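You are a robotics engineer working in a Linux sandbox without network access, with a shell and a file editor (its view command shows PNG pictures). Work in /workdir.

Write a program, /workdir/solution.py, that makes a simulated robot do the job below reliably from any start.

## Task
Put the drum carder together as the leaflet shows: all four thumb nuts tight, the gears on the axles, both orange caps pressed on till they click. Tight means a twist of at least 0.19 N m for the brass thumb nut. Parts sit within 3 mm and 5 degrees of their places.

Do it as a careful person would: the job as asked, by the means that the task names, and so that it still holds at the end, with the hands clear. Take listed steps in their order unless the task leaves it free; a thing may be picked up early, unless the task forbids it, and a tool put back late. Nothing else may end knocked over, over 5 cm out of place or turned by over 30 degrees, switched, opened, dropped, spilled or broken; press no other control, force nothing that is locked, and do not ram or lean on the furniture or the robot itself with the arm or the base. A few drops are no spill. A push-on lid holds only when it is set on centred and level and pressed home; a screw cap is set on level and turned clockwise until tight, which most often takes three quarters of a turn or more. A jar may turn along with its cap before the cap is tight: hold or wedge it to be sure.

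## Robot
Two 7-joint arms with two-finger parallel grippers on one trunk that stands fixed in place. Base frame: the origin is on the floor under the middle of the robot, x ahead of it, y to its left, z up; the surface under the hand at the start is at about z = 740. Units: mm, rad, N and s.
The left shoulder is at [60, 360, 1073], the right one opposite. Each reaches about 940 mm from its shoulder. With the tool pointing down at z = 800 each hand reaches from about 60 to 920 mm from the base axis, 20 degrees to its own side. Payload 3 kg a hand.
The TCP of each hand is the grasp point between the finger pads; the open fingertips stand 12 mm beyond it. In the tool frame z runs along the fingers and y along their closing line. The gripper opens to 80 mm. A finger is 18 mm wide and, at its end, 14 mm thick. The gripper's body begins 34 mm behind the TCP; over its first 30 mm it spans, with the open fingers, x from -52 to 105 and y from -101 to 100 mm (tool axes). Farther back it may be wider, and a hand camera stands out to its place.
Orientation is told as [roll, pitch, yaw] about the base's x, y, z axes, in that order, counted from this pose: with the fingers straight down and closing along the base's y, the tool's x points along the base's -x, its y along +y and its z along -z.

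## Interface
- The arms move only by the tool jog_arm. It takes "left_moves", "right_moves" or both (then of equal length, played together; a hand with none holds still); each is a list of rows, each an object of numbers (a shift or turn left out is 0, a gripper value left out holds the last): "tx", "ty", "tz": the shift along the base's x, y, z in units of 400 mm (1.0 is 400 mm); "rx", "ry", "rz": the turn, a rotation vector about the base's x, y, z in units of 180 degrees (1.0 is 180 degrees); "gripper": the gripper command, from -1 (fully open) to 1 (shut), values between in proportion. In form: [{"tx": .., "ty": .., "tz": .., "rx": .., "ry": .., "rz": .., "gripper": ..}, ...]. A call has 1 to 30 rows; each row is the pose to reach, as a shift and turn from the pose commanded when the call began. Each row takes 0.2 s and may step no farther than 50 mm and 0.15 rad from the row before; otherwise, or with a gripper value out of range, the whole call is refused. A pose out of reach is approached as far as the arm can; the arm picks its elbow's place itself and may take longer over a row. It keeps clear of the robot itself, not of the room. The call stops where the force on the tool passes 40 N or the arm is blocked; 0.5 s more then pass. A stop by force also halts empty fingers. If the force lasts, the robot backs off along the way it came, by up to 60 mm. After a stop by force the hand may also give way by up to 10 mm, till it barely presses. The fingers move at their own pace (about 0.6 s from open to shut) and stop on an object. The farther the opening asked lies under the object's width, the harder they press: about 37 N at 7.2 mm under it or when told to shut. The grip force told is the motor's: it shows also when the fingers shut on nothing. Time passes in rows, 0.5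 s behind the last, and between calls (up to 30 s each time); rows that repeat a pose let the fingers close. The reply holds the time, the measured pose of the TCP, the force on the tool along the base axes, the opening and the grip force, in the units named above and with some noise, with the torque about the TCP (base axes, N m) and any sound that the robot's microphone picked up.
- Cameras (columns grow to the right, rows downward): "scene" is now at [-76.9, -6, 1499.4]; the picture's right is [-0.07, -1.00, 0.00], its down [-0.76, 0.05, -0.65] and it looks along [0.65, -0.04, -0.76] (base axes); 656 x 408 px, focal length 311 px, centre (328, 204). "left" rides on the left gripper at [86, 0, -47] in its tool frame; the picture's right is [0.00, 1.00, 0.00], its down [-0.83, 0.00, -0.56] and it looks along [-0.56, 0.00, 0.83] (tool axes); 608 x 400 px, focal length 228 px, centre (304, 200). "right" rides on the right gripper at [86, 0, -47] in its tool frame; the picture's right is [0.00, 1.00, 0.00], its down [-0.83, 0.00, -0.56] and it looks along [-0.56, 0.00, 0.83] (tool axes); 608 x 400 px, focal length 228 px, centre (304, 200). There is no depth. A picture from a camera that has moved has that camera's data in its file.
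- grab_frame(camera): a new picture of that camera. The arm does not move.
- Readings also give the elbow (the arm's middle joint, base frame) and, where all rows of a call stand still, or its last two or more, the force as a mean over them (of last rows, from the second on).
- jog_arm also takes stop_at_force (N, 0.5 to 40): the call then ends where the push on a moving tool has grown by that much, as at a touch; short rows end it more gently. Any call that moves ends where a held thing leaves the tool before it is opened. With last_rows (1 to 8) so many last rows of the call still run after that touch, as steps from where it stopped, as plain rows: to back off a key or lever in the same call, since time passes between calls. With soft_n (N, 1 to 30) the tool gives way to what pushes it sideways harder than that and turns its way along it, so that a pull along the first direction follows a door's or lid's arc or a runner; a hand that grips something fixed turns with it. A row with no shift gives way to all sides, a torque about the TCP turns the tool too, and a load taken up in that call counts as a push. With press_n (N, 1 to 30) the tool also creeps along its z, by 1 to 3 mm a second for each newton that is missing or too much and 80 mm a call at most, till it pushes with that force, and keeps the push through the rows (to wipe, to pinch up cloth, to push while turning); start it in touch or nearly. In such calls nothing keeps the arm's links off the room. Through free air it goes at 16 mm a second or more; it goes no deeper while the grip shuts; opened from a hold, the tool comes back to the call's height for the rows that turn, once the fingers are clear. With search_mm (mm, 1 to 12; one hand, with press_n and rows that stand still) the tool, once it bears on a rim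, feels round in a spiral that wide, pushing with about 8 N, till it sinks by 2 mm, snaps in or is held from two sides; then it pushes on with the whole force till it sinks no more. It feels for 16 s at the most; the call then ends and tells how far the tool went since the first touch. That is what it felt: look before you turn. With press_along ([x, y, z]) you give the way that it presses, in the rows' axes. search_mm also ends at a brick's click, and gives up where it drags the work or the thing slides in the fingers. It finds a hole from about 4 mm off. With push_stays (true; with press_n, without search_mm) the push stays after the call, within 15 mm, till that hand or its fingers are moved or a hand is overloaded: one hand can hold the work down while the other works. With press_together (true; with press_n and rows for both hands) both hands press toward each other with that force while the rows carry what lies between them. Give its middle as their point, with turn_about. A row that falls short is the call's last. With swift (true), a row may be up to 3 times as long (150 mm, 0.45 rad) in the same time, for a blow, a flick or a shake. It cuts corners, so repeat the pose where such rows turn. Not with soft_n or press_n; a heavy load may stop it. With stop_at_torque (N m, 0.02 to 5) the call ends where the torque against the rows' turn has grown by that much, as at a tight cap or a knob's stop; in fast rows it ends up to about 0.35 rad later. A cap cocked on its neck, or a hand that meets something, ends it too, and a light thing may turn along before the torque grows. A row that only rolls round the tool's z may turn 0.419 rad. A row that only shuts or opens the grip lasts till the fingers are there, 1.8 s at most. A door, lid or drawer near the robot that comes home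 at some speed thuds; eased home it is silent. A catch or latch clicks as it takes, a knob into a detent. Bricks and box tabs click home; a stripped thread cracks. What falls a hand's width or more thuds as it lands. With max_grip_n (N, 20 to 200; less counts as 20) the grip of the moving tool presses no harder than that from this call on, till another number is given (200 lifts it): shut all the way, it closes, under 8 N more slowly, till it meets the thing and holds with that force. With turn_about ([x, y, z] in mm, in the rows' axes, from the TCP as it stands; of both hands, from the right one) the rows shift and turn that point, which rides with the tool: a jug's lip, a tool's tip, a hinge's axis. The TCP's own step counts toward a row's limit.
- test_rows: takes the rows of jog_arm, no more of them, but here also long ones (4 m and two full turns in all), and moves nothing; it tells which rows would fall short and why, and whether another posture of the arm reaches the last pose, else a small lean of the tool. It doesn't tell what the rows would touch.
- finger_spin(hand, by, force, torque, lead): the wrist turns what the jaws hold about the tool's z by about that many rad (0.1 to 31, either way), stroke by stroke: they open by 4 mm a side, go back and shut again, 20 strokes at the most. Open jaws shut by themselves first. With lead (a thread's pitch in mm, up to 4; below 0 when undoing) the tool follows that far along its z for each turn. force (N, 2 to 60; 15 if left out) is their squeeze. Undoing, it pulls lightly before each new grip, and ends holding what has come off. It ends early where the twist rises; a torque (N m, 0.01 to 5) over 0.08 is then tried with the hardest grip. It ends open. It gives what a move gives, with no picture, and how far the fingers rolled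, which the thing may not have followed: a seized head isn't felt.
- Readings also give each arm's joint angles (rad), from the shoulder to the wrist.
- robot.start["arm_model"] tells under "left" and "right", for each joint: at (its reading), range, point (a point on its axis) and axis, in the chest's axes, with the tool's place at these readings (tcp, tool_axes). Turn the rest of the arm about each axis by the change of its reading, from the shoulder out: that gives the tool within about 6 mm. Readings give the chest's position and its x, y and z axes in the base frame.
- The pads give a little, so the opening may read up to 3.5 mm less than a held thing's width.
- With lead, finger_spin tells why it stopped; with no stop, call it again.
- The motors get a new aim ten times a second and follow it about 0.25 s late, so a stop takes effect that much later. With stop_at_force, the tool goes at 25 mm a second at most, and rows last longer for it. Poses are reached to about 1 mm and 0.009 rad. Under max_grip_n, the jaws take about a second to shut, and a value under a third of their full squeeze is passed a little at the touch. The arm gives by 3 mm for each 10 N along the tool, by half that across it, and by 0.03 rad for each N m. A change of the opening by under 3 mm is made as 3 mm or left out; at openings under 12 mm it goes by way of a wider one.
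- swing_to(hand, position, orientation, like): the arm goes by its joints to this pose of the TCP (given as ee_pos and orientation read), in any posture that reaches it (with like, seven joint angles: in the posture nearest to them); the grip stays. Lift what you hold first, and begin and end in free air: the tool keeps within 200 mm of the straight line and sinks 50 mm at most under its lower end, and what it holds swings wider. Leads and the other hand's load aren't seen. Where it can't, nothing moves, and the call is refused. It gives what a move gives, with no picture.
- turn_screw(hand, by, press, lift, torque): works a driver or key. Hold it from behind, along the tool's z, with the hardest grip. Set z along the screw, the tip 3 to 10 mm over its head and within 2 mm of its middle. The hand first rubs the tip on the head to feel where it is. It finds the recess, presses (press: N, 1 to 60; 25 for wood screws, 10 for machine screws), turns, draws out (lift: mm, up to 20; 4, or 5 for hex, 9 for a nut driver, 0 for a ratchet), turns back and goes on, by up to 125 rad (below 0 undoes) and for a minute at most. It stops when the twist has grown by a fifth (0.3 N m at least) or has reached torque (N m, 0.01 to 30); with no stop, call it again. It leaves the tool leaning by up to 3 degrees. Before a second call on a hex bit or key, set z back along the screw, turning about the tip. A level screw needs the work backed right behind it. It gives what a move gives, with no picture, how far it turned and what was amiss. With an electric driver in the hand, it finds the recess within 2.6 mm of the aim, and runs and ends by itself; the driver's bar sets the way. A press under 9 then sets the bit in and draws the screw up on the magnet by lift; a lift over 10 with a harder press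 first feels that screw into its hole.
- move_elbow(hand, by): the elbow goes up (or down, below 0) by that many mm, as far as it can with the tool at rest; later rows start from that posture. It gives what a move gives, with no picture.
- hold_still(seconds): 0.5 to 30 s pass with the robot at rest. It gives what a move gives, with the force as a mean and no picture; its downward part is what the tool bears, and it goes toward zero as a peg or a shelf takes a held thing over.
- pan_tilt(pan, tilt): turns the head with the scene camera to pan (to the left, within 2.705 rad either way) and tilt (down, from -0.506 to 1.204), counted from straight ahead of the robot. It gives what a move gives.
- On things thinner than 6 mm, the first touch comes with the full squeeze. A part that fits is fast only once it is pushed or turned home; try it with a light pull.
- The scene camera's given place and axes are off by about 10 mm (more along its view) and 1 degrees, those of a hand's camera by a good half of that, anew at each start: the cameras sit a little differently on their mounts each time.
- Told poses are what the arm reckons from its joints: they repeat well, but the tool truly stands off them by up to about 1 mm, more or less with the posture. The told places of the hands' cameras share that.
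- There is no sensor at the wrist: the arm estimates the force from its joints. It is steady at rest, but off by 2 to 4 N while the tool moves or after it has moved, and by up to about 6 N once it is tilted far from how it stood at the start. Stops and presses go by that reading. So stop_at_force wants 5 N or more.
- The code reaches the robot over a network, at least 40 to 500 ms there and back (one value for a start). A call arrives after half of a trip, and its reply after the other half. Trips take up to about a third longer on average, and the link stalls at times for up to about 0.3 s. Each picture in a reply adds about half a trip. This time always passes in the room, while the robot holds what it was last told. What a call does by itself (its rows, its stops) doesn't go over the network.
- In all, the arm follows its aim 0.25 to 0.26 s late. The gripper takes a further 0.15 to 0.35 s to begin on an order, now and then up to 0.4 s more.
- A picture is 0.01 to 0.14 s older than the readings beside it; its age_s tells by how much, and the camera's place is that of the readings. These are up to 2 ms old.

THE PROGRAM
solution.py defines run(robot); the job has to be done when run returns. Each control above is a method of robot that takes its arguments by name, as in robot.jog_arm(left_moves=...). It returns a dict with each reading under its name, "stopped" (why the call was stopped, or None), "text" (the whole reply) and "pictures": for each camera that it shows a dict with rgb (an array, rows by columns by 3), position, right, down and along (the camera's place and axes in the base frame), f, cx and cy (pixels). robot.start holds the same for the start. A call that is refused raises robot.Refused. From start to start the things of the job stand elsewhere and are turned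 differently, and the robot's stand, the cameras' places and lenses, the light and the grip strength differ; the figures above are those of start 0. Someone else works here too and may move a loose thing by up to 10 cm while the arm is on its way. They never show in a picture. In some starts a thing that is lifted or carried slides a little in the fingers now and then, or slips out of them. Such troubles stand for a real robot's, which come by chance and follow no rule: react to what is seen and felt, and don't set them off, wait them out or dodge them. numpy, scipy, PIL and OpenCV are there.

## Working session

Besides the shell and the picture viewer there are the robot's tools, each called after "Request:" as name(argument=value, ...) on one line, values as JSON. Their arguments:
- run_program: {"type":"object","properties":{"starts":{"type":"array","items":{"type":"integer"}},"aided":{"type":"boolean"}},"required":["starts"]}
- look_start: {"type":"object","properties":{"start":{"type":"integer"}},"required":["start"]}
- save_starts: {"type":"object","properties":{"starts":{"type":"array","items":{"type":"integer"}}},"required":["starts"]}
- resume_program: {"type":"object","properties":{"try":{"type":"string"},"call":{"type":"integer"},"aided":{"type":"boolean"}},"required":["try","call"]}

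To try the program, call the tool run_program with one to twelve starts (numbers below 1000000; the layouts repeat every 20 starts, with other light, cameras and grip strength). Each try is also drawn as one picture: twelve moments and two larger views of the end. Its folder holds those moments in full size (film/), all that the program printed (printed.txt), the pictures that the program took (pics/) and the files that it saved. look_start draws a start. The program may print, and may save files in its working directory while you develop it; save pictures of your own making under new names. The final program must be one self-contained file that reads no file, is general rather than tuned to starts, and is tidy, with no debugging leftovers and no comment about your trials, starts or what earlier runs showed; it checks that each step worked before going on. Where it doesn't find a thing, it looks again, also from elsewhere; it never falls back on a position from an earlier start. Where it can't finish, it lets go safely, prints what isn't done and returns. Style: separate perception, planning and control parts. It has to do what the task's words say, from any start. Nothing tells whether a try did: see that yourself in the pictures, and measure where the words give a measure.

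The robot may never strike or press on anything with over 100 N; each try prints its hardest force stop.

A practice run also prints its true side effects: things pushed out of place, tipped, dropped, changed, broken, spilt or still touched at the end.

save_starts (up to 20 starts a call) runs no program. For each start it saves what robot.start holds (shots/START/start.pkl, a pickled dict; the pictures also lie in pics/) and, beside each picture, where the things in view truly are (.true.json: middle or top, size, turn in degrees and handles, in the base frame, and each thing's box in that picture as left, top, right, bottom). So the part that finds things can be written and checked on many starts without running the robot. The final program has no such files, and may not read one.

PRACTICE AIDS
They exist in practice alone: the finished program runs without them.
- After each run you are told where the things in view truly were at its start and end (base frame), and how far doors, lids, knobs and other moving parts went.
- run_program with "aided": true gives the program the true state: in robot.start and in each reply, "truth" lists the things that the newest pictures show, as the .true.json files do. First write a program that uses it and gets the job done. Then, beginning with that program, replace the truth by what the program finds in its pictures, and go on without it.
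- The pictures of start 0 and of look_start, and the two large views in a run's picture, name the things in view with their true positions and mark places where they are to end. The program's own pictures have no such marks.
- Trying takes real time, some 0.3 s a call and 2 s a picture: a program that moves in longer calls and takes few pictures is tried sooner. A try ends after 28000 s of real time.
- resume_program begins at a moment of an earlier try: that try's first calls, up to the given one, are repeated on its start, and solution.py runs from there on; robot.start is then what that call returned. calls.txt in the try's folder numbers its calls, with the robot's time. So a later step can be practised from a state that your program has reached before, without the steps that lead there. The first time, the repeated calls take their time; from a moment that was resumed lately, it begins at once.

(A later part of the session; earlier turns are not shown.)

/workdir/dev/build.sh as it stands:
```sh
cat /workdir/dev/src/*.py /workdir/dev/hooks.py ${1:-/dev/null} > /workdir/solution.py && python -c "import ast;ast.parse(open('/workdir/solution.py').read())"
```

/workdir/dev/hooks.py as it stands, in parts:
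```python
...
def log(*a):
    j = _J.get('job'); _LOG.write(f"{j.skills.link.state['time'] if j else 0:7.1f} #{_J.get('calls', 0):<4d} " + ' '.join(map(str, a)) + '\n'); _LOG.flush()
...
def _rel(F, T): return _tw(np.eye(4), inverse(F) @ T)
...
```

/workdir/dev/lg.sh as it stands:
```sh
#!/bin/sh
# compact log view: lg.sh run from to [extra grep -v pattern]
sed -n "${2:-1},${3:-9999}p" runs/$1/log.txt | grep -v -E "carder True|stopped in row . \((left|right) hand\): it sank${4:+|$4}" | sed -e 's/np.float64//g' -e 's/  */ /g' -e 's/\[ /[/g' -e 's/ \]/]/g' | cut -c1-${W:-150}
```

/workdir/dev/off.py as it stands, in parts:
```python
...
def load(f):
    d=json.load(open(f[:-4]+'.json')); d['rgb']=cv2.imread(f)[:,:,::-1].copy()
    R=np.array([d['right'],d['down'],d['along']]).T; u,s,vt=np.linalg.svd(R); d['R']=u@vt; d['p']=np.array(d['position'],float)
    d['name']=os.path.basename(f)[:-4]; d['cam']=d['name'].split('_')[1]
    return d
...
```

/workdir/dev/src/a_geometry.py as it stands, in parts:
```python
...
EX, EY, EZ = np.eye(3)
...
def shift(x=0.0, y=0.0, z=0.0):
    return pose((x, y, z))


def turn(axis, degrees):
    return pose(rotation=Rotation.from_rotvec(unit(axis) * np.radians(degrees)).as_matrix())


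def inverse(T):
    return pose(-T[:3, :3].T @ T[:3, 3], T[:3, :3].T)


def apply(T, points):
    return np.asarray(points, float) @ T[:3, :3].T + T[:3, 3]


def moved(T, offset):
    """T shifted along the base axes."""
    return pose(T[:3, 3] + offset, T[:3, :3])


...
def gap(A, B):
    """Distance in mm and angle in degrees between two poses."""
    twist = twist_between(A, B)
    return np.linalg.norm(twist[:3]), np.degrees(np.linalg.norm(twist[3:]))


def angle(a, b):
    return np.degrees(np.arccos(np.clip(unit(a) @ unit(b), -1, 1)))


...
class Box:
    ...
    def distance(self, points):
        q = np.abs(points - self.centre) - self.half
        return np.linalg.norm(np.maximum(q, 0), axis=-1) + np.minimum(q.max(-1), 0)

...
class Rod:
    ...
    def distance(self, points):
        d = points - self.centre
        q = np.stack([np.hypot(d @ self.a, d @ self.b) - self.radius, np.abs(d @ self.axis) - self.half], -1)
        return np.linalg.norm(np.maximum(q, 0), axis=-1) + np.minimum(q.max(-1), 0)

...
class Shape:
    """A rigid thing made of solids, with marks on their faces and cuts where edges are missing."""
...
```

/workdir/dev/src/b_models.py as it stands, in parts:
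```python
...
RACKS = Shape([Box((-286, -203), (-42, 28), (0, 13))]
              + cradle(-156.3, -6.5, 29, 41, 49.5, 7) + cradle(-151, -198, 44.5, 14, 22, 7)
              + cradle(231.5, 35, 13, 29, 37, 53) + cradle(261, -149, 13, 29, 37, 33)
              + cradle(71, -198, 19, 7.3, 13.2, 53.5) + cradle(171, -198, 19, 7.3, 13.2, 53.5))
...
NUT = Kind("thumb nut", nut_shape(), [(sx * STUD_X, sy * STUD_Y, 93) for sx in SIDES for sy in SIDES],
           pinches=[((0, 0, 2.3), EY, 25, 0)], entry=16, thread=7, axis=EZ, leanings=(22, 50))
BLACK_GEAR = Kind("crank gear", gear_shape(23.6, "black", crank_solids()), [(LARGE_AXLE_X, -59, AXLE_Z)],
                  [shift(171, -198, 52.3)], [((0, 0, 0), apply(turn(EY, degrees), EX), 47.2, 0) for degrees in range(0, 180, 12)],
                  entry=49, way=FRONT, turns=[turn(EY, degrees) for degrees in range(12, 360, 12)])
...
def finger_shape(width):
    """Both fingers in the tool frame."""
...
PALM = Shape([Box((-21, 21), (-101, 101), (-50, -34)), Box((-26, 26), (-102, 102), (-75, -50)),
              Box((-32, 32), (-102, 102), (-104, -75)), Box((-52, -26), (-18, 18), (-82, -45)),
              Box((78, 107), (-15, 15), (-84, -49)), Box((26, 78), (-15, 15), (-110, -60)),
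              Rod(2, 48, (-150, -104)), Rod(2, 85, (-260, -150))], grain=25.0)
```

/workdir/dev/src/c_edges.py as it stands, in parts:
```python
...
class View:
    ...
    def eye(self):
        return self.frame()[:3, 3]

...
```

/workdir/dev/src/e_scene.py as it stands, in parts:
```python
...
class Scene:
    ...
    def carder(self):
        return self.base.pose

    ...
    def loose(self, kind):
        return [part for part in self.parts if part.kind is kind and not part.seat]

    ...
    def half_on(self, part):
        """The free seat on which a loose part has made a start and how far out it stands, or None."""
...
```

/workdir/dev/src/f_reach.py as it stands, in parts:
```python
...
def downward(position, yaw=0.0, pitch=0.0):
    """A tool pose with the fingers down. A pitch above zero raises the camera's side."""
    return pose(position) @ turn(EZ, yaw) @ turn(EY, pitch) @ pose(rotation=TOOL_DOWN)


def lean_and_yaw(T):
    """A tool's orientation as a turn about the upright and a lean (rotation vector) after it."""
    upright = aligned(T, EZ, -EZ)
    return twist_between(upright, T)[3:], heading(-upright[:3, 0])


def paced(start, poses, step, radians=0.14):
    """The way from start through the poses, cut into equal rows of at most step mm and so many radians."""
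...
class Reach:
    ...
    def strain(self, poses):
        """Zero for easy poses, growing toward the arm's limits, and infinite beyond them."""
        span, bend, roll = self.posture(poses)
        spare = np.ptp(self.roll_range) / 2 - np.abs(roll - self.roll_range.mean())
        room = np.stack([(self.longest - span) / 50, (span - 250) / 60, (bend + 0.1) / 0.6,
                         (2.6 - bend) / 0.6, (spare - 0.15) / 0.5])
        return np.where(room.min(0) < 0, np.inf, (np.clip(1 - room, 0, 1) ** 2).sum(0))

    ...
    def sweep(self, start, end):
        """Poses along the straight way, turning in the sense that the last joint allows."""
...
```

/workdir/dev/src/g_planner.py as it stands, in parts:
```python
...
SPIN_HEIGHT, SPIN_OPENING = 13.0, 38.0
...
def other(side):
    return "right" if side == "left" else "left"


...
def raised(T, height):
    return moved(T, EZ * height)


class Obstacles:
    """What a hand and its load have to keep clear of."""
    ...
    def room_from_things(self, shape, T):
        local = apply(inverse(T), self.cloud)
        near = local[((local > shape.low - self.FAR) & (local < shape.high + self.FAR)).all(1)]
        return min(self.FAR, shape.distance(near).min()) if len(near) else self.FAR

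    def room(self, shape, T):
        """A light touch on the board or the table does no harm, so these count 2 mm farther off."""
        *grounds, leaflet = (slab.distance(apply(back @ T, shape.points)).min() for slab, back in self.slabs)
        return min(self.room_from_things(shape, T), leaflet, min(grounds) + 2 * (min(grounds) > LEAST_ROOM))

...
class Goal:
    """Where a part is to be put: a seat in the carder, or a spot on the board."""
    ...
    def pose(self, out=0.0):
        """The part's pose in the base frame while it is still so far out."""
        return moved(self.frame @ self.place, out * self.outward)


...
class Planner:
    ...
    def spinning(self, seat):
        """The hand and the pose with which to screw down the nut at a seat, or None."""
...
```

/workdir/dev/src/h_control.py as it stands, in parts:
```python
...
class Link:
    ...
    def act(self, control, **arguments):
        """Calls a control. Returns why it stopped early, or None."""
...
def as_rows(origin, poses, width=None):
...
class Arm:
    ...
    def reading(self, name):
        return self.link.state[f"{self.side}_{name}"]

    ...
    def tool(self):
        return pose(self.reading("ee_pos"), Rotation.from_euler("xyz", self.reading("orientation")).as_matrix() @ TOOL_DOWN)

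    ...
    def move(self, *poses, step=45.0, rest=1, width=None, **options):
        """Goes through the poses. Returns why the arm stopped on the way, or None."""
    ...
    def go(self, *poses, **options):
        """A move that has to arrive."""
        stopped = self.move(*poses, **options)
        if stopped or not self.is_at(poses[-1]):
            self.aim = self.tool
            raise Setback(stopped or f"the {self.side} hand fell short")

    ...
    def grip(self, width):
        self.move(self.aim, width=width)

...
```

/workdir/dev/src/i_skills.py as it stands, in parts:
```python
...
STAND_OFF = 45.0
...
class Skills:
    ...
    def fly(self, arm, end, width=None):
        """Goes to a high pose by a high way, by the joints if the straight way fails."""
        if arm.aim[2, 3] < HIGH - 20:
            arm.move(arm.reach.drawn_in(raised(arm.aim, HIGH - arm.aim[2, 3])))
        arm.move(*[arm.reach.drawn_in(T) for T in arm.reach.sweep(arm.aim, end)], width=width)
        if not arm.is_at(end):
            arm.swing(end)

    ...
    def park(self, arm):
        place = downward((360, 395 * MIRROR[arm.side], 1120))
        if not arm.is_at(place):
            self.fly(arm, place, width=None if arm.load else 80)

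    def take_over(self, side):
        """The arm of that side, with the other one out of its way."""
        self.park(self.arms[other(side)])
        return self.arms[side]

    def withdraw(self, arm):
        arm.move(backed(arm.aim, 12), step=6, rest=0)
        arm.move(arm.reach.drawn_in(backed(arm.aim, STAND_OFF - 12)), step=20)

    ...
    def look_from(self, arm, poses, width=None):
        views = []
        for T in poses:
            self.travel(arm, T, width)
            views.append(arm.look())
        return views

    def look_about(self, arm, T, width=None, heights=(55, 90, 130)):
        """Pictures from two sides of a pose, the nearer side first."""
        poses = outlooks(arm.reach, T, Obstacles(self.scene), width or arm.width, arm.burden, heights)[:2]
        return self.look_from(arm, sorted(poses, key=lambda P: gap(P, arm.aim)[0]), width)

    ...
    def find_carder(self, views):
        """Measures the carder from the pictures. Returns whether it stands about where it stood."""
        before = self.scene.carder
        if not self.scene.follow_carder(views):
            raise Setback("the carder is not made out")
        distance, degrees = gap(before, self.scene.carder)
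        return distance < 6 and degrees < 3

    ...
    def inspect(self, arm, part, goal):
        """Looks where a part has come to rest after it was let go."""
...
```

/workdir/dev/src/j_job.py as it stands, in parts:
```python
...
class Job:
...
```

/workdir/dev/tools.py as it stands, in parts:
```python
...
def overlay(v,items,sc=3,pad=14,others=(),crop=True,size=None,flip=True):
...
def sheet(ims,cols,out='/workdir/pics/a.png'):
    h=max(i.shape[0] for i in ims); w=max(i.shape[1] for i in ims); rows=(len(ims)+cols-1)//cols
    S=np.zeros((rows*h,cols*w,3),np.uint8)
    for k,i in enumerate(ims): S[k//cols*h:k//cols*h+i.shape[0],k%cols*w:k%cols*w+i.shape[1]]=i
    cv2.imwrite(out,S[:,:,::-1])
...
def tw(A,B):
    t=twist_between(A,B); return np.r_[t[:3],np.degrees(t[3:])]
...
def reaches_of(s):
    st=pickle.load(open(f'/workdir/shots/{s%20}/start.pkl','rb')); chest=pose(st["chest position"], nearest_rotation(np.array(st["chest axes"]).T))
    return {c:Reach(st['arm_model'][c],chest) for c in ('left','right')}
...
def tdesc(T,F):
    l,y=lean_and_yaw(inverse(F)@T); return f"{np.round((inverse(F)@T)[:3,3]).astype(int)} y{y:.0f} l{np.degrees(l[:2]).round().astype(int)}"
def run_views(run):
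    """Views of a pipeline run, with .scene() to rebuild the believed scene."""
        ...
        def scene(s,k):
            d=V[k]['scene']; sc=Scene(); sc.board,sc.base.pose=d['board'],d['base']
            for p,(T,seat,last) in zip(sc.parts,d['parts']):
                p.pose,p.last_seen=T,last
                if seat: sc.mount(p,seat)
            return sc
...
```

View /workdir/pics/a.png

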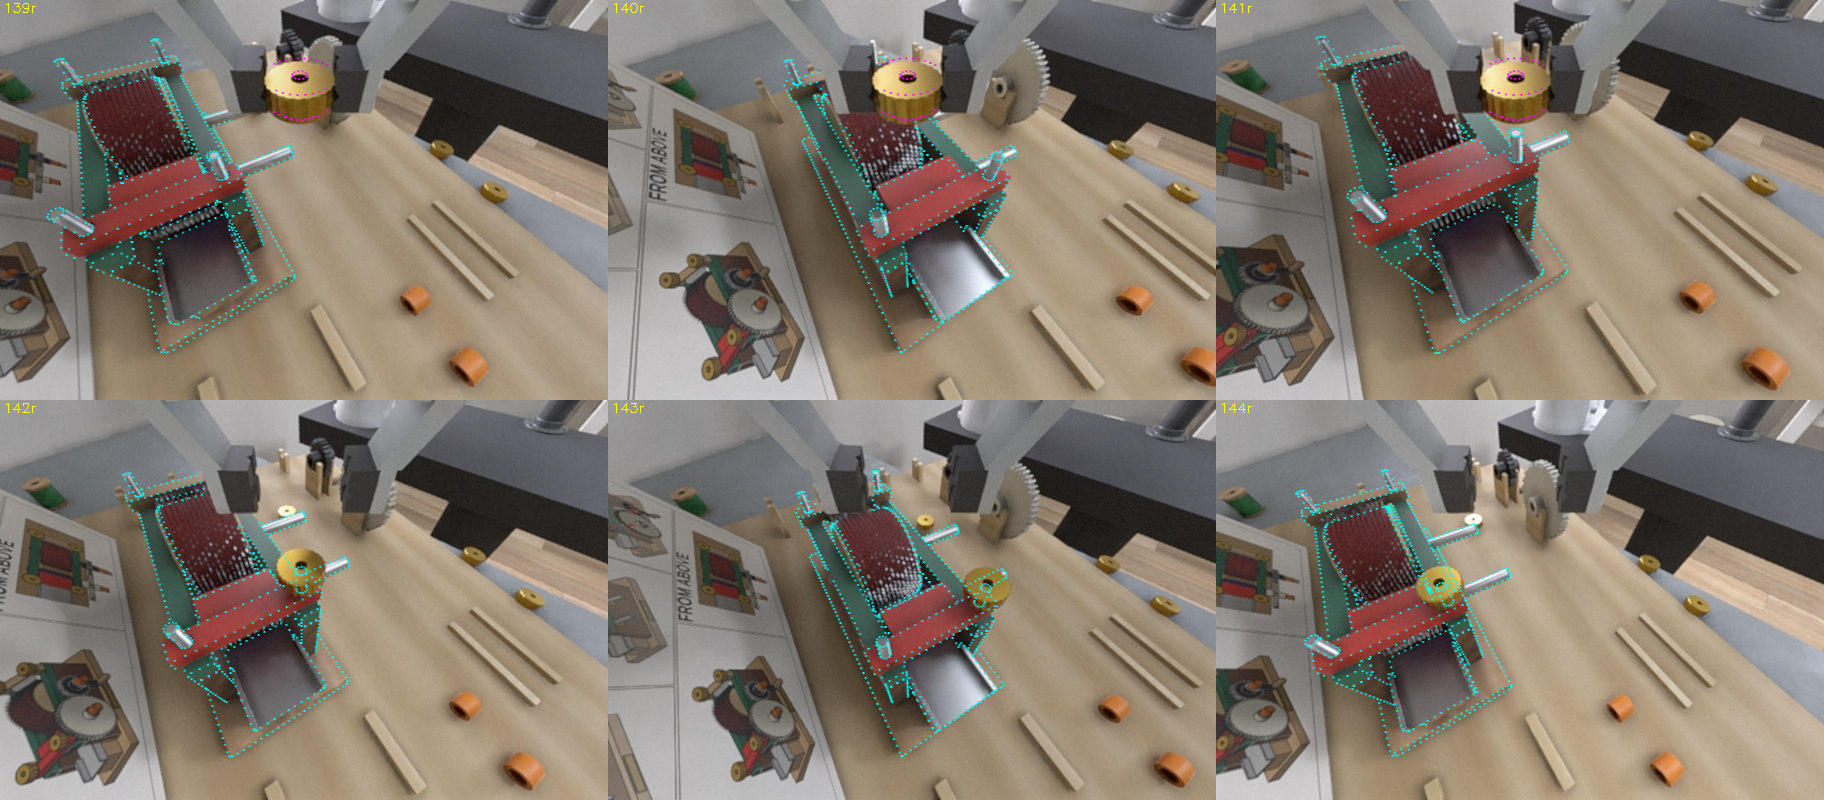

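```bash
cd /workdir; f=$(ls shots/0/pics/*true.json | head -1); head -c 900 $f; echo; ls runs/026_start0/pics | head; ls runs/02[3-6]*/ ; cat dev/src/d_calibration.py
```

```text
{"time_s": 0.0, "things": [{"name": "carder side wall", "centre": [727.0, 132.0, 781.0], "size": [176.0, 14.0, 62.0], "yaw": -18.0, "tilt": 0, "foot_top_z": [750.0, 811.0], "box": [212, 122, 250, 249]}, {"name": "green bearing rail", "centre": [698.0, 46.0, 761.0], "size": [176.0, 14.0, 14.0], "yaw": -18.0, "tilt": 0, "foot_top_z": [754.0, 768.0], "box": [158, 100, 175, 216]}, {"name": "carder side wall", "centre": [712.0, 88.0, 781.0], "size": [176.0, 14.0, 62.0], "yaw": -18.0, "tilt": 0, "foot_top_z": [750.0, 811.0], "box": [180, 111, 214, 242]}, {"name": "green bearing rail", "centre": [686.0, 8.0, 761.0], "size": [176.0, 14.0, 14.0], "yaw": -18.0, "tilt": 0, "foot_top_z": [754.0, 768.0], "box": [120, 89, 149, 210]}, {"name": "carder feed chute", "centre": [541.0, 177.0, 769.0], "size": [58.0, 50.0, 44.0], "yaw": -108.0, "tilt": 0, "foot_top_z": [747.0, 791.0], "box": [206, 0, 276, 64
440_left.json
440_left.png
442_left.json
442_left.png
444_left.json
444_left.png
450_left.json
450_left.png
453_left.json
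453_left.png
runs/023_start0/:
calls.txt
film
film.png
pics
printed.txt
solution.py
v000.pkl
v001.pkl
v002.pkl
v003.pkl
v004.pkl
v005.pkl
v006.pkl
v007.pkl
v008.pkl
v009.pkl
v010.pkl
v011.pkl

runs/024_start0/:
calls.txt
film
film.png
pics
printed.txt
solution.py
v000.pkl
v001.pkl
v002.pkl
v003.pkl
v004.pkl
v005.pkl
v006.pkl
v007.pkl
v008.pkl
v009.pkl
v010.pkl
v011.pkl
v012.pkl
v013.pkl
v014.pkl
v015.pkl
v016.pkl
v017.pkl
v018.pkl
v019.pkl
v020.pkl
v021.pkl
v022.pkl
v023.pkl
v024.pkl
v025.pkl
v026.pkl

runs/025_start0/:
calls.txt
film
film.png
pics
printed.txt
solution.py
v000.pkl
v001.pkl
v002.pkl
v003.pkl
v004.pkl
v005.pkl
v006.pkl
v007.pkl
v008.pkl
v009.pkl
v010.pkl
v011.pkl
v012.pkl
v013.pkl
v014.pkl
v015.pkl
v016.pkl
v017.pkl
v018.pkl
v019.pkl
v020.pkl
v021.pkl
v022.pkl
v023.pkl
v024.pkl
v025.pkl
v026.pkl
v027.pkl
v028.pkl
v029.pkl
v030.pkl
v031.pkl
v032.pkl

runs/026_start0/:
calls.txt
film
film.png
pics
printed.txt
solution.py
v000.pkl
v001.pkl
v002.pkl
v003.pkl
v004.pkl
v005.pkl
v006.pkl
v007.pkl
v008.pkl
v009.pkl
v010.pkl
v011.pkl
v012.pkl
v013.pkl
v014.pkl
v015.pkl
v016.pkl
v017.pkl
v018.pkl
v019.pkl
v020.pkl
v021.pkl
v022.pkl
v023.pkl
v024.pkl
v025.pkl
v026.pkl
v027.pkl
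v028.pkl
v029.pkl
v030.pkl
v031.pkl
v032.pkl
v033.pkl
v034.pkl
v035.pkl
v036.pkl
v037.pkl
v038.pkl
v039.pkl
v040.pkl
v041.pkl
v042.pkl
v043.pkl
v044.pkl
v045.pkl
v046.pkl


# =====================================================================================
# Perception: how a hand's camera sits, from the fingers and from points that pictures share
# =====================================================================================

def features(view):
    def make():
        grey = cv2.GaussianBlur(cv2.cvtColor(view.rgb, cv2.COLOR_RGB2GRAY).astype(np.float32), (0, 0), 0.4)
        grey = np.clip(150 * (grey / np.median(grey)) ** 0.7, 0, 255).astype(np.uint8)
        detector = cv2.SIFT_create(contrastThreshold=0.02, enable_precise_upscale=True)
        keys, descriptors = detector.detectAndCompute(grey, (~view.own_hand).astype(np.uint8))
        return np.array([key.pt for key in keys]), descriptors
    return view.remembered("features", make)


def shared_points(a, b):
    (pixels_a, looks_a), (pixels_b, looks_b) = features(a), features(b)
    if min(len(pixels_a), len(pixels_b)) < 2:
        return np.zeros((0, 2)), np.zeros((0, 2))
    matches = [m for m, second in cv2.BFMatcher().knnMatch(looks_a, looks_b, k=2) if m.distance < 0.72 * second.distance]
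    return pixels_a[[m.queryIdx for m in matches]], pixels_b[[m.trainIdx for m in matches]]


def ray_gaps(error, pairs):
    """For each pair of pictures, by how many pixels the rays to the shared points miss each other."""
    gaps = []
    for a, b, pixels_a, pixels_b in pairs:
        baseline = unit(b.frame(error)[:3, 3] - a.frame(error)[:3, 3])
        rays_b = b.rays(pixels_b, error)
        normal_a, normal_b = np.cross(baseline, a.rays(pixels_a, error)), np.cross(baseline, rays_b)
        gaps.append(a.f * (normal_a * rays_b).sum(1) / np.sqrt((normal_a ** 2 + normal_b ** 2).sum(1) + 1e-9))
    return gaps


def pads_seen(views):
    """Where the point between the pads lies in the camera's axes, or None if they aren't made out.

    The mean of the pictures keeps the fingers and blurs all else."""
    mean = views[0].from_hand()
    mean.rgb, mean.tool, mean.cache = np.mean([view.rgb for view in views], 0).astype(np.uint8), None, {}
    fit = fit_edges(pad_outline(mean.width), np.eye(4), [mean], slack=(4, 4, 4, 0.1, 0.1, 0.1), reaches=(8, 4, 2, 2))
    return apply(inverse(mean.frame()), fit.pose[:3, 3]) if fit.score > 0.7 else None


def calibrate(camera, views):
    """Sets the camera's error from pictures with one finger opening. Returns whether that worked."""
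    pairs = [(a, b, *shared_points(a, b)) for a, b in itertools.combinations(views, 2) if gap(a.told, b.told)[0] > 30]
    pairs = [pair for pair in pairs if len(pair[2]) >= 5]
    usual, tcp = np.array([6, 6, 6, 0.015, 0.015, 0.015]), inverse(CAMERA_MOUNT)[:3, 3]
    pads, agreeing = None, []

    def misfit(error):
        off = [] if pads is None else [20 * (apply(inverse(slipped(error)), tcp) - pads)]
        return np.concatenate(ray_gaps(error, agreeing) + off + [0.3 * error / usual])

    for limit in (12, 4, 2, 1.5):
        agreeing = [(a, b, pixels_a[np.abs(off) < limit], pixels_b[np.abs(off) < limit])
                    for (a, b, pixels_a, pixels_b), off in zip(pairs, ray_gaps(camera.error, pairs))]
        pads = pads_seen(views) if limit < 4 else None
        camera.error = least_squares(misfit, camera.error, loss="soft_l1", f_scale=0.3, x_scale=usual).x
    return pads is not None and sum(len(pair[2]) for pair in agreeing) >= 60
```

```bash
cd /workdir/dev; cat > t.py <<'EOF'
from tools import *
def near(sc,T,w):
    out=[]
    for name,sh in (('fing',finger_shape(w)),)+tuple((f'palm{i}',Shape([s],grain=50.)) for i,s in enumerate(PALM.solids)):
        best=min(((sh.distance(apply(inverse(T)@P,s.points)).min(),n) for n,s,P in [(p.kind.name,p.kind.shape,p.pose) for p in [sc.base]+sc.parts if p.pose is not None]+[('racks',RACKS,sc.board)]))
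        if best[0]<15: out.append((name,round(best[0],1),best[1]))
    return out
for run,calls in (('027_start203',(480,212)),('027_start200',(587,600))):
    V=run_views(run); ims=[]
    for c in calls:
        k=max(i for i,d in enumerate(V.data) if d['call']<c); v=V[k]; sc=V.scene(k+1)
        print(run,c,k,tdesc(v.tool,sc.board),v.width)
        for d in (45,40,35,30,20): print('   ',d,near(sc,v.tool@shift(z=d),round(v.width)))
V=run_views('027_start200'); k=len(V)-1
for k in range(243,247):
    v=V[k]; print(k,V.data[k]['call'],tdesc(v.tool,V.scene(k).carder), V.data[k]['load'] and V.data[k]['load'][0])
k=[i for i,d in enumerate(V.data) if d['call']<804][-1]; v=V[k]; sc=V.scene(k); load=(BLACK_GEAR.shape,V.data[k]['load'][1])
hov=sc.carder@shift(18,-59-61,56.5)@inverse(load[1]); O=Obstacles(sc); R=reaches_of(0)['left']
print(tdesc(hov,sc.carder),R.strain(hov),[ (O.room(finger_shape(42),T),O.room(PALM,T),O.room(load[0],T@load[1])) for T in (hov,raised(hov,30))])
print(O.room_from_things(load[0],hov@load[1]),[s.distance(apply(b@hov@load[1],load[0].points)).min() for s,b in O.slabs])
print(near(sc,hov,42))
EOF
python3 t.py
```

```text
027_start203 480 152 [ -47 -233   60] y-174 l[0 0] 40.9
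    45 [('fing', np.float64(7.5), 'thumb nut'), ('palm4', np.float64(5.0), 'white gear'), ('palm5', np.float64(8.3), 'white gear')]
    40 [('fing', np.float64(7.5), 'thumb nut'), ('palm4', np.float64(5.0), 'white gear'), ('palm5', np.float64(9.9), 'white gear')]
    35 [('fing', np.float64(7.5), 'thumb nut'), ('palm4', np.float64(5.0), 'white gear'), ('palm5', np.float64(11.3), 'white gear')]
    30 [('fing', np.float64(8.8), 'thumb nut'), ('palm4', np.float64(5.1), 'white gear'), ('palm5', np.float64(14.0), 'white gear')]
    20 [('palm4', np.float64(5.1), 'white gear')]
027_start203 212 68 [225  36 124] y-179 l[-1 -6] 66.0
    45 [('fing', np.float64(6.4), 'large drum')]
    40 [('fing', np.float64(6.3), 'large drum')]
    35 [('fing', np.float64(6.1), 'large drum')]
    30 [('fing', np.float64(6.1), 'large drum')]
    20 [('fing', np.float64(6.1), 'large drum')]
027_start200 587 178 [ -54 -285   55] y83 l[-2 -1] 40.8
    45 [('fing', np.float64(6.7), 'thumb nut')]
    40 [('fing', np.float64(6.7), 'thumb nut')]
    35 [('fing', np.float64(6.8), 'thumb nut')]
    30 [('fing', np.float64(8.9), 'thumb nut')]
    20 []
027_start200 600 181 [ -58 -287   53] y-95 l[-1  1] 41.0
    45 [('fing', np.float64(6.5), 'thumb nut')]
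    40 [('fing', np.float64(6.5), 'thumb nut')]
    35 [('fing', np.float64(6.5), 'thumb nut')]
    30 [('fing', np.float64(7.4), 'thumb nut')]
    20 []
243 802 [  65 -121  178] y-90 l[30  0] crank gear
244 804 [ -25 -122  177] y-90 l[30  0] crank gear
245 806 [ -25 -122  178] y-90 l[30  0] crank gear
246 808 [  65 -121  177] y-90 l[30  0] crank gear
[  18 -121   58] y-93 l[30 11] 0.016287174763530955 [(np.float64(24.223002493332817), np.float64(0.17678185927152867), np.float64(12.299999999999999)), (30.0, np.float64(21.585663175674213), np.float64(18.992948052401097))]
12.299999999999999 [np.float64(30.667968513714413), np.float64(37.66796851371441), np.float64(212.30756418592006)]
[('palm3', np.float64(0.2), 'white gear')]
```

```bash
cd /workdir/dev; sed -n '/1137.7.*PLAN/,/1203.3/p' ../runs/027_start200/log.txt | grep -E "follow|search" | cut -c1-100;  cat > t.py <<'EOF'
from tools import *
V=run_views('027_start200'); ims=[]
for k in (176,177,178,179,180,181,182,183,184):
    v=V[k]; sc=V.scene(min(k+1,184)); p=min([p for p in sc.loose(NUT) if p.pose is not None],key=lambda p:np.linalg.norm(apply(inverse(sc.board),p.pose[:3,3])[:2]-[-55,-286]))
    print(k,tw(np.eye(4),inverse(sc.board)@p.pose)[:3],angle(p.pose[:3,2],EZ))
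    ims.append(overlay(v,[(NUT.shape,p.pose)],pad=40,size=(400,300)))
sheet(ims,5)
EOF
python3 t.py; grep -i "nut" <(awk '/^== /{n++} n==1' ../truths.txt)
```

```text
 1148.9 #584     follow [-0.5 -0.9 -1.4 -3.3 -4.7 -2.9] r0.82 v 177
 1150.4 #586     follow [ 0.2 -0.2 -0.2 -1.1 -1.7 -0.2] r0.81 v 178
 1168.9 #596     follow [-0.1  2.9 -0.6  5.6  4.7 -2.7] r0.89 v 180
 1171.0 #598     search thumb nut True cpu 1
 1171.0 #598     follow [  0.2  -0.1   0.3 -24.9   7.7 157.9] r0.29 v 181
 1197.3 #611     follow [ 0.6 -0.7 -0.2 -2.   0.8 -0.8] r0.87 v 183
 1199.0 #613     follow [ 0.1  0.  -0.   0.4 -0.8 -1.4] r0.86 v 184
176 [ -55.33 -286.22    1.98] 7.455346036297329
177 [ -54.3  -286.38    0.57] 13.14030249625271
178 [ -54.2  -286.17    0.34] 15.150003664792235
179 [ -54.2  -286.17    0.34] 15.150003664792235
180 [ -56.94 -287.16   -0.23] 8.516602906433482
181 [ -56.91 -286.96    0.05] 10.199448952774368
182 [ -56.91 -286.96    0.05] 10.199448952774368
183 [ -56.44 -286.15   -0.11] 10.302270722387506
184 [ -56.44 -286.15   -0.11] 10.302270722387506
    brass thumb nut [396.0, 17.0, 748.0] [26.0, 26.0, 14.0] -128.0 11 
    brass thumb nut [419.0, 170.0, 747.0] [26.0, 26.0, 14.0] 180.0 0 
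    brass thumb nut [422.0, 87.0, 748.0] [26.0, 26.0, 14.0] -174.0 13 
    brass thumb nut [494.0, -218.0, 754.0] [26.0, 26.0, 14.0] -161.0 0 
```

View /workdir/pics/a.png

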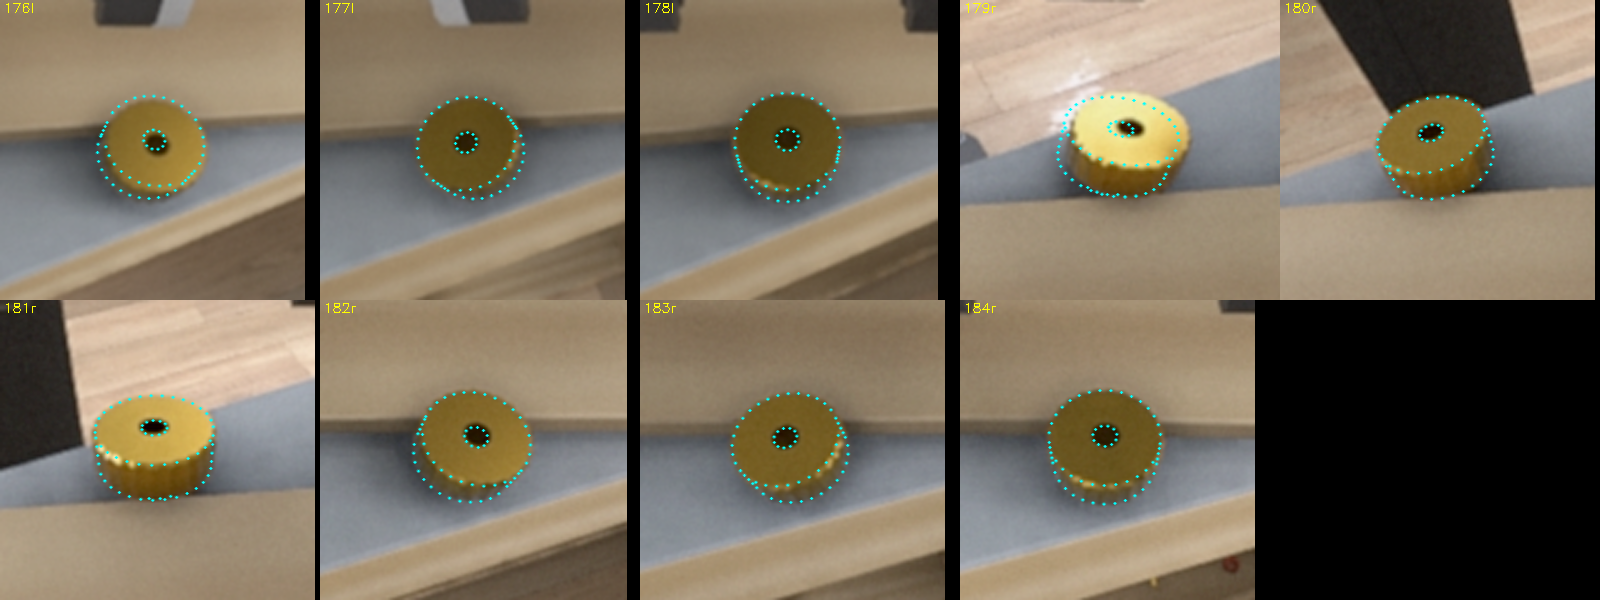

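```bash
cd /workdir; cat > dev/x1.py <<'EOF'
def _x(job):
    sk=job.skills; sc=job.scene; L=sk.link
    def st(arm,tag): log(tag, _rel(sc.carder,arm.tool)[:3], 'yaw %.1f'%lean_and_yaw(arm.tool)[1], 'J',np.array(arm.reading('joint angles')).round(2).tolist(),'T',arm.reading('torque'),'F',arm.force,'w',arm.width)
    def txt(): log('TEXT', ' | '.join(l for l in L.state['text'].splitlines() if not re.match(r'(left|right)_|chest|head|time',l))[:700])
    part=[p for p in sc.loose(NUT) if sc.half_on(p)][0]; seat,out=sc.half_on(part)
    side,tool=job.planner.spinning(seat); arm=sk.take_over(side); b=sk.arms[other(side)]
    # out of reach
    sk.fly(b,downward((560,b.aim[1,3],1120)))
    a0=b.aim; far=moved(a0,[330,0,0]); L.act('jog_arm',**{b.side+'_moves':as_rows(a0,paced(a0,[far],45)+[far])}); log('far',far[:3,3],b.tool[:3,3]); txt()
    L.act('jog_arm',**{b.side+'_moves':as_rows(a0,paced(a0,[moved(a0,[-200,0,0])],45))}); log('back 200',b.tool[:3,3]); txt()
    b.aim=b.tool; sk.park(b)
    local = inverse(sc.carder) @ tool
    views = sk.look_about(arm, tool, SPIN_OPENING) + sk.look_from(arm, [raised(tool, STAND_OFF)], SPIN_OPENING)
    sk.find_carder(views); tool=sc.carder@local
    arm.go(raised(tool, STAND_OFF - 10), raised(tool, max(0.0, out - 1)), step=5, stop_at_force=10); st(arm,'down')
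    L.act('finger_spin',hand=side,by=6,lead=1,torque=0.3,force=30); st(arm,'spun 6'); txt()
    def back(z):
        arm.aim=arm.tool; T=raised(tool,z); arm.move(*arm.reach.sweep(arm.aim,T),width=SPIN_OPENING); st(arm,'back')
    back(out-2)
    # own strokes
    for k in range(22):
        z=max(0,out-2-k*2.4/6.28); a=raised(tool,z)@turn(EZ,-69); e=raised(tool,max(0,z-0.38))@turn(EZ,69)
        rows=paced(arm.aim,[a],45,0.4); L.act('jog_arm',**{side+'_moves':as_rows(arm.aim,rows+[a],33)+as_rows(arm.aim,[a],0)},max_grip_n=20) if k==0 else L.act('jog_arm',**{side+'_moves':as_rows(arm.aim,[arm.aim],33)+as_rows(arm.aim,rows+[a],33)+as_rows(arm.aim,[a],0)})
        arm.aim=a; t0=arm.reading('torque')[2]; f0=arm.force
        s=L.act('jog_arm',**{side+'_moves':as_rows(a,paced(a,[e],45,0.3))},stop_at_torque=0.2); arm.aim=arm.tool if s else e
        log('stroke',k,'turned %.0f'%gap(a,arm.tool)[1],t0,arm.reading('torque')[2],f0,arm.force,arm.width,arm.reading('grasp_force'))
        if s: txt(); break
    for lim in (0.3,0.3,0.4):
        arm.grip(33); st(arm,'open'); a=tool@turn(EZ,-20); arm.move(*arm.reach.sweep(arm.aim,a)); arm.move(a,width=0,max_grip_n=200); st(arm,'shut')
        e=a@turn(EZ,40); s=L.act('jog_arm',**{side+'_moves':as_rows(a,paced(a,[e],45,0.03))},stop_at_torque=lim); arm.aim=arm.tool if s else e; st(arm,'turned %.1f'%gap(a,arm.tool)[1]); txt()
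    arm.grip(38); back(0)
    L.act('finger_spin',hand=side,by=3,lead=1,torque=0.3,force=30); st(arm,'spun'); txt(); back(0)
    sk.withdraw(arm); sk.inspect(arm, part, Goal(sc.carder, shift(*seat), NUT.entry, seat=seat))
Job.assemble=_x
EOF
sh dev/build.sh dev/x1.py; grep -n -E "^46[5-7] " runs/027_start200/calls.txt; ls dev/ckpt | wc -l
```

```text
465:465 673.7 s jog_arm
466:466 673.8 s grab_frame
467:467 676.0 s jog_arm
98
```

Request:
resume_program(try="runs/027_start200", call=466)

```text
start 200: the program ran to its end; ended at 674 s after 0 calls; force stops 0; side effects: none; picture: runs/028_start200/film.png
truly, at the start (base frame, mm): carder side wall middle [727.0, 132.0, 781.0], turned -18.0 degrees; green bearing rail middle [698.0, 46.0, 761.0], turned -18.0 degrees; carder side wall middle [712.0, 88.0, 781.0], turned -18.0 degrees; green bearing rail middle [686.0, 8.0, 761.0], turned -18.0 degrees; carder feed chute middle [541.0, 177.0, 769.0], turned -108.0 degrees; large carding drum middle [589.0, -349.0, 797.0], turned -108.0 degrees; small carding drum middle [405.0, -320.0, 777.0], turned -108.0 degrees; packer brush bar middle [500.0, 52.0, 759.0], turned -108.0 degrees; red drum guard middle [516.0, 104.0, 759.0], turned -108.0 degrees; large white gear middle [440.0, -131.0, 799.0], turned -108.0 degrees; black crank gear middle [395.0, -222.0, 787.0], turned -108.0 degrees; brass thumb nut middle [396.0, 17.0, 748.0], turned -128.0 degrees; brass thumb nut middle [422.0, 87.0, 748.0], turned -174.0 degrees; brass thumb nut middle [419.0, 170.0, 747.0], turned 180.0 degrees; brass thumb nut middle [494.0, -218.0, 754.0], turned -161.0 degrees; orange axle cap middle [599.0, 118.0, 755.0], turned -108.0 degrees
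truly, at the end (base frame, mm): carder side wall middle [612.0, -135.0, 799.0], turned -109.0 degrees; green bearing rail middle [677.0, -158.0, 836.0], turned -109.0 degrees; carder side wall middle [677.0, -158.0, 799.0], turned -109.0 degrees; green bearing rail middle [612.0, -136.0, 836.0], turned -109.0 degrees; carder feed chute middle [674.0, -58.0, 790.0], turned -109.0 degrees; large carding drum middle [617.0, -155.0, 824.0], turned -110.0 degrees; small carding drum middle [638.0, -90.0, 824.0], turned -110.0 degrees; packer brush bar middle [621.0, -215.0, 848.0], turned -109.0 degrees; red drum guard middle [665.0, -84.0, 848.0], turned -109.0 degrees; large white gear middle [440.0, -131.0, 799.0], turned -108.0 degrees; black crank gear middle [395.0, -222.0, 787.0], turned -108.0 degrees; brass thumb nut middle [396.0, 17.0, 748.0], turned -128.0 degrees; brass thumb nut middle [422.0, 87.0, 748.0], turned -174.0 degrees; brass thumb nut middle [636.0, -63.0, 866.0], turned -5.0 degrees; brass thumb nut middle [494.0, -218.0, 754.0], turned -161.0 degrees; orange axle cap middle [599.0, 118.0, 755.0], turned -108.0 degrees

  File "solution.py", line 2218, in _job_init
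    state = pickle.load(open('/workdir/dev/ckpt/%.1f_%.0f.pkl' % (st['time'], st['left_ee_pos'][0] + st['right_ee_pos'][1]), 'rb'))
                        ~~~~^^^^^^^^^^^^^^^^^^^^^^^^^^^^^^^^^^^^^^^^^^^^^^^^^^^^^^^^^^^^^^^^^^^^^^^^^^^^^^^^^^^^^^^^^^^^^^^^^^^^^^
FileNotFoundError: [Errno 2] No such file or directory: '/workdir/dev/ckpt/673.8_329.pkl'
```

```bash
cd /workdir; python3 - <<'EOF'
s=open('dev/hooks.py').read()
s=s.replace("""        state = pickle.load(open('/workdir/dev/ckpt/%.1f_%.0f.pkl' % (st['time'], st['left_ee_pos'][0] + st['right_ee_pos'][1]), 'rb'))
""","""        def _off(f):
            t, p = map(float, f[:-4].split('_')); return abs(t - st['time']) + abs(p - st['left_ee_pos'][0] - st['right_ee_pos'][1])
        state = pickle.load(open('/workdir/dev/ckpt/' + min(os.listdir('/workdir/dev/ckpt'), key=_off), 'rb'))
""")
open('dev/hooks.py','w').write(s)
EOF
sh dev/build.sh dev/x1.py
```

```text
(no output)
```

Request:
resume_program(try="runs/027_start200", call=466)

```text
start 200: the program ran to its end; ended at 872 s after 69 calls; force stops 0; side effects: none; picture: runs/029_start200/film.png
truly, at the start (base frame, mm): carder side wall middle [727.0, 132.0, 781.0], turned -18.0 degrees; green bearing rail middle [698.0, 46.0, 761.0], turned -18.0 degrees; carder side wall middle [712.0, 88.0, 781.0], turned -18.0 degrees; green bearing rail middle [686.0, 8.0, 761.0], turned -18.0 degrees; carder feed chute middle [541.0, 177.0, 769.0], turned -108.0 degrees; large carding drum middle [589.0, -349.0, 797.0], turned -108.0 degrees; small carding drum middle [405.0, -320.0, 777.0], turned -108.0 degrees; packer brush bar middle [500.0, 52.0, 759.0], turned -108.0 degrees; red drum guard middle [516.0, 104.0, 759.0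], turned -108.0 degrees; large white gear middle [440.0, -131.0, 799.0], turned -108.0 degrees; black crank gear middle [395.0, -222.0, 787.0], turned -108.0 degrees; brass thumb nut middle [396.0, 17.0, 748.0], turned -128.0 degrees; brass thumb nut middle [422.0, 87.0, 748.0], turned -174.0 degrees; brass thumb nut middle [419.0, 170.0, 747.0], turned 180.0 degrees; brass thumb nut middle [494.0, -218.0, 754.0], turned -161.0 degrees; orange axle cap middle [599.0, 118.0, 755.0], turned -108.0 degrees
truly, at the end (base frame, mm): carder side wall middle [612.0, -135.0, 799.0], turned -109.0 degrees; green bearing rail middle [677.0, -158.0, 836.0], turned -109.0 degrees; carder side wall middle [677.0, -158.0, 799.0], turned -109.0 degrees; green bearing rail middle [612.0, -136.0, 836.0], turned -109.0 degrees; carder feed chute middle [675.0, -59.0, 790.0], turned -109.0 degrees; large carding drum middle [617.0, -156.0, 824.0], turned -110.0 degrees; small carding drum middle [639.0, -91.0, 824.0], turned -110.0 degrees; packer brush bar middle [621.0, -216.0, 848.0], turned -109.0 degrees; red drum guard middle [665.0, -85.0, 848.0], turned -109.0 degrees; large white gear middle [440.0, -131.0, 799.0], turned -108.0 degrees; black crank gear middle [395.0, -222.0, 787.0], turned -108.0 degrees; brass thumb nut middle [396.0, 17.0, 748.0], turned -128.0 degrees; brass thumb nut middle [422.0, 87.0, 748.0], turned -174.0 degrees; brass thumb nut middle [637.0, -64.0, 860.0], turned -30.0 degrees; brass thumb nut middle [494.0, -218.0, 754.0], turned -161.0 degrees; orange axle cap middle [599.0, 118.0, 755.0], turned -108.0 degrees
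Not on the carder: thumb nut, thumb nut, thumb nut, thumb nut, crank gear, white gear, axle cap, axle cap.
```

```bash
cd /workdir; W=420 dev/lg.sh 029_start200
```

```text
 673.8 #466 MOUNTED side wall (0, 34.0, 31)
 673.8 #466 MOUNTED side wall (0, -34.0, 31)
 673.8 #466 MOUNTED feed chute (-102.0, 0, 0)
 673.8 #466 MOUNTED small drum (-51.0, 0, 56.5)
 673.8 #466 MOUNTED large drum (18.0, 0, 56.5)
 673.8 #466 MOUNTED bearing rail (0, -34.0, 69)
 673.8 #466 MOUNTED bearing rail (0, 34.0, 69)
 673.8 #466 MOUNTED drum guard (-76.0, 0, 81)
 673.8 #466 MOUNTED brush bar (76.0, 0, 81)
 686.8 #471 far [890. -395. 1120.] [820.3 -394.5 1118.9]
 686.8 #471 TEXT right hand out of reach, approached as far as the arm can: row 7 (row 7: the arm is stretched; short by 29.0 mm and 0.0 rad) | right joints allow a turn about the tool's z of: [2.094, -3.665]
 689.0 #472 back 200 [620.2 -396.3 1118.3]
 689.0 #472 TEXT right joints allow a turn about the tool's z of: [2.094, -4.189]
 700.4 #480 down [-75.2 -34.2 111.8] yaw 11.3 J [0.48, 0.74, 0.21, 1.49, -0.18, 0.92, 0.93] T [-0.22, 0.11, -0.08] F [0.2 2.9 1.2] w 37.9
 720.8 #481 finger_spin 6.004 [-0.25, -0.04, -0.16] [636.5, -63.7, 878.9] 38.2
 720.8 #481 spun 6 [-77. -34. 111.1] yaw -152.4 J [0.17, 0.84, 0.61, 1.48, -0.54, 0.99, -1.74] T [-0.25, -0.04, -0.16] F [0.8 2.8 2.2] w 38.2
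 720.8 #481 TEXT fingers rolled: 6.004 | strokes: 3
 725.8 #482 back [-75.8 -33.5 110.5] yaw 11.3 J [0.56, 0.74, 0.1, 1.48, -0.09, 0.92, 0.88] T [-0.38, -0.05, -0.26] F [-0.5 2.4 -0.1] w 38.2
 731.8 #484 stroke 0 turned 138 -0.26 -0.28 [-0.6 2.3 -0.2] [-2.5 4.6 0.7] 24.8 17.8
 737.9 #486 stroke 1 turned 138 -0.21 -0.28 [-0.4 1.2 1.4] [-3.6 2.1 1.9] 25.3 17.0
 745.1 #488 stroke 2 turned 138 -0.29 -0.13 [0.7 2.3 -0.4] [-3. 3.2 3.2] 24.7 17.5
 752.3 #490 stroke 3 turned 138 -0.14 -0.21 [-1.3 0.7 1.1] [-1.6 4.7 2.5] 25.0 18.2
 759.8 #492 stroke 4 turned 138 -0.2 -0.29 [-0.2 2.2 -0.7] [-1.6 3.8 2.1] 24.7 18.0
 767.2 #494 stroke 5 turned 138 -0.27 -0.13 [-0.3 1.4 0.7] [-2.5 6. 3.8] 25.0 18.7
 774.5 #496 stroke 6 turned 138 -0.25 -0.35 [0.5 2.3 0.1] [-1.3 1. 3.7] 24.7 17.7
 780.9 #498 stroke 7 turned 138 -0.15 -0.15 [1.3 -0.2 0.5] [-5.4 5. 3.3] 25.2 18.1
 788.7 #500 stroke 8 turned 138 -0.3 -0.2 [-0.6 2.8 1.3] [-1.3 1.9 3.8] 24.7 18.1
 796.4 #502 stroke 9 turned 138 -0.3 -0.21 [1.6 1.8 1.8] [-4.8 3.1 2.2] 25.2 18.2
 803.2 #504 stroke 10 turned 138 -0.22 -0.24 [1.2 1.3 -1.1] [-2.1 4.2 -0.9] 25.2 17.2
 809.8 #506 stroke 11 turned 138 -0.17 -0.21 [0.5 1.1 -0.8] [-1.9 2.4 0.9] 24.8 16.8
 816.4 #508 stroke 12 turned 138 -0.05 -0.26 [-0.5 1. 0.3] [0.4 3.9 -0.3] 25.2 17.5
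 822.7 #510 stopped: stopped in row 4 (left hand): the torque grew by the amount asked; the commanded pose is now the measured one
 822.7 #510 stroke 13 turned 40 -0.32 -0.22 [1.6 1.1 0.9] [-1. 1.8 0.6] 24.7 17.4
 822.7 #510 TEXT left joints allow a turn about the tool's z of: [5.411, -1.047] | stopped in row 4 (left hand): the torque grew by the amount asked; the commanded pose is now the measured one
 823.9 #511 open [-76.2 -34.3 105.8] yaw 40.3 J [0.67, 0.74, -0.04, 1.49, 0.04, 0.92, 1.31] T [-0.14, 0.1, -0.25] F [-0.5 1.5 0.6] w 32.6
 826.6 #513 shut [-76.4 -34.5 105.5] yaw 31.5 J [0.65, 0.74, -0.02, 1.49, 0.02, 0.91, 1.18] T [-0.14, -0.02, -0.32] F [-2. 4.6 0.2] w 24.7
 829.4 #514 stopped: stopped in row 5 (left hand): the torque grew by the amount asked; the commanded pose is now the measured one
 829.4 #514 turned 7.6 [-76.3 -34.6 105.5] yaw 23.8 J [0.63, 0.74, 0.0, 1.5, -0.0, 0.91, 1.05] T [-0.29, 0.06, -0.28] F [-0.5 3.1 0.6] w 24.7
 829.4 #514 TEXT left joints allow a turn about the tool's z of: [5.061, -1.396] | stopped in row 5 (left hand): the torque grew by the amount asked; the commanded pose is now the measured one
 830.8 #515 open [-76.3 -34.6 105.5] yaw 24.1 J [0.63, 0.74, 0.0, 1.5, -0.0, 0.91, 1.06] T [-0.15, 0.05, -0.23] F [-0.3 2.7 0.2] w 32.6
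 833.2 #517 shut [-76.4 -34.2 106.] yaw 31.7 J [0.65, 0.74, -0.02, 1.49, 0.02, 0.91, 1.18] T [-0.12, -0.04, -0.17] F [-2.6 3.8 -1.1] w 24.1
 836.1 #518 stopped: stopped in row 8 (left hand): the torque grew by the amount asked; the commanded pose is now the measured one
 836.1 #518 turned 10.5 [-76.5 -34.3 106.] yaw 21.0 J [0.62, 0.74, 0.01, 1.5, -0.01, 0.91, 1.01] T [-0.13, 0.13, -0.28] F [-0.3 2.4 -1.5] w 24.1
 836.1 #518 TEXT left joints allow a turn about the tool's z of: [5.061, -1.396] | stopped in row 8 (left hand): the torque grew by the amount asked; the commanded pose is now the measured one
 837.3 #519 open [-76.5 -34.3 106.] yaw 21.0 J [0.62, 0.74, 0.01, 1.5, -0.01, 0.91, 1.01] T [-0.17, 0.12, -0.21] F [-0.3 1.7 -1.6] w 33.2
 839.8 #521 shut [-76.3 -34.3 106.] yaw 31.8 J [0.65, 0.74, -0.02, 1.49, 0.02, 0.91, 1.18] T [-0.29, -0.01, -0.22] F [-1.1 3.2 -1.] w 24.7
 843.5 #522 stopped: stopped in row 12 (left hand): the torque grew by the amount asked; the commanded pose is now the measured one
 843.5 #522 turned 16.5 [-76.3 -34.6 106.] yaw 15.0 J [0.61, 0.74, 0.03, 1.5, -0.03, 0.91, 0.92] T [-0.07, 0.05, -0.37] F [-0.7 2.4 -0.2] w 24.3
 843.5 #522 TEXT left joints allow a turn about the tool's z of: [4.887, -1.571] | stopped in row 12 (left hand): the torque grew by the amount asked; the commanded pose is now the measured one
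 845.7 #524 back [-76.3 -34.1 106.3] yaw 12.0 J [0.6, 0.74, 0.04, 1.49, -0.04, 0.91, 0.87] T [-0.14, -0.02, -0.21] F [-0.3 2.2 0.6] w 38.2
 855.7 #525 finger_spin 3.002 [0.14, -0.08, -0.25] [636.6, -63.9, 873.8] 38.4
 855.7 #525 spun [-76.9 -33.9 106.] yaw -160.1 J [0.2, 0.83, 0.56, 1.48, -0.5, 0.98, -1.9] T [0.14, -0.08, -0.25] F [-1.5 1.1 1.] w 38.4
 855.7 #525 TEXT fingers rolled: 3.002 | strokes: 2
 860.9 #526 back [-75.7 -33.6 105.7] yaw 11.4 J [0.61, 0.74, 0.03, 1.5, -0.03, 0.9, 0.85] T [0.06, 0.3, -0.3] F [1.5 0. 0.3] w 38.4
 866.1 #533 trace 2 r0.88 [-75.9 -34.2 92.8 2.7 1.1 -0.] v 5
 871.8 #535 END
```

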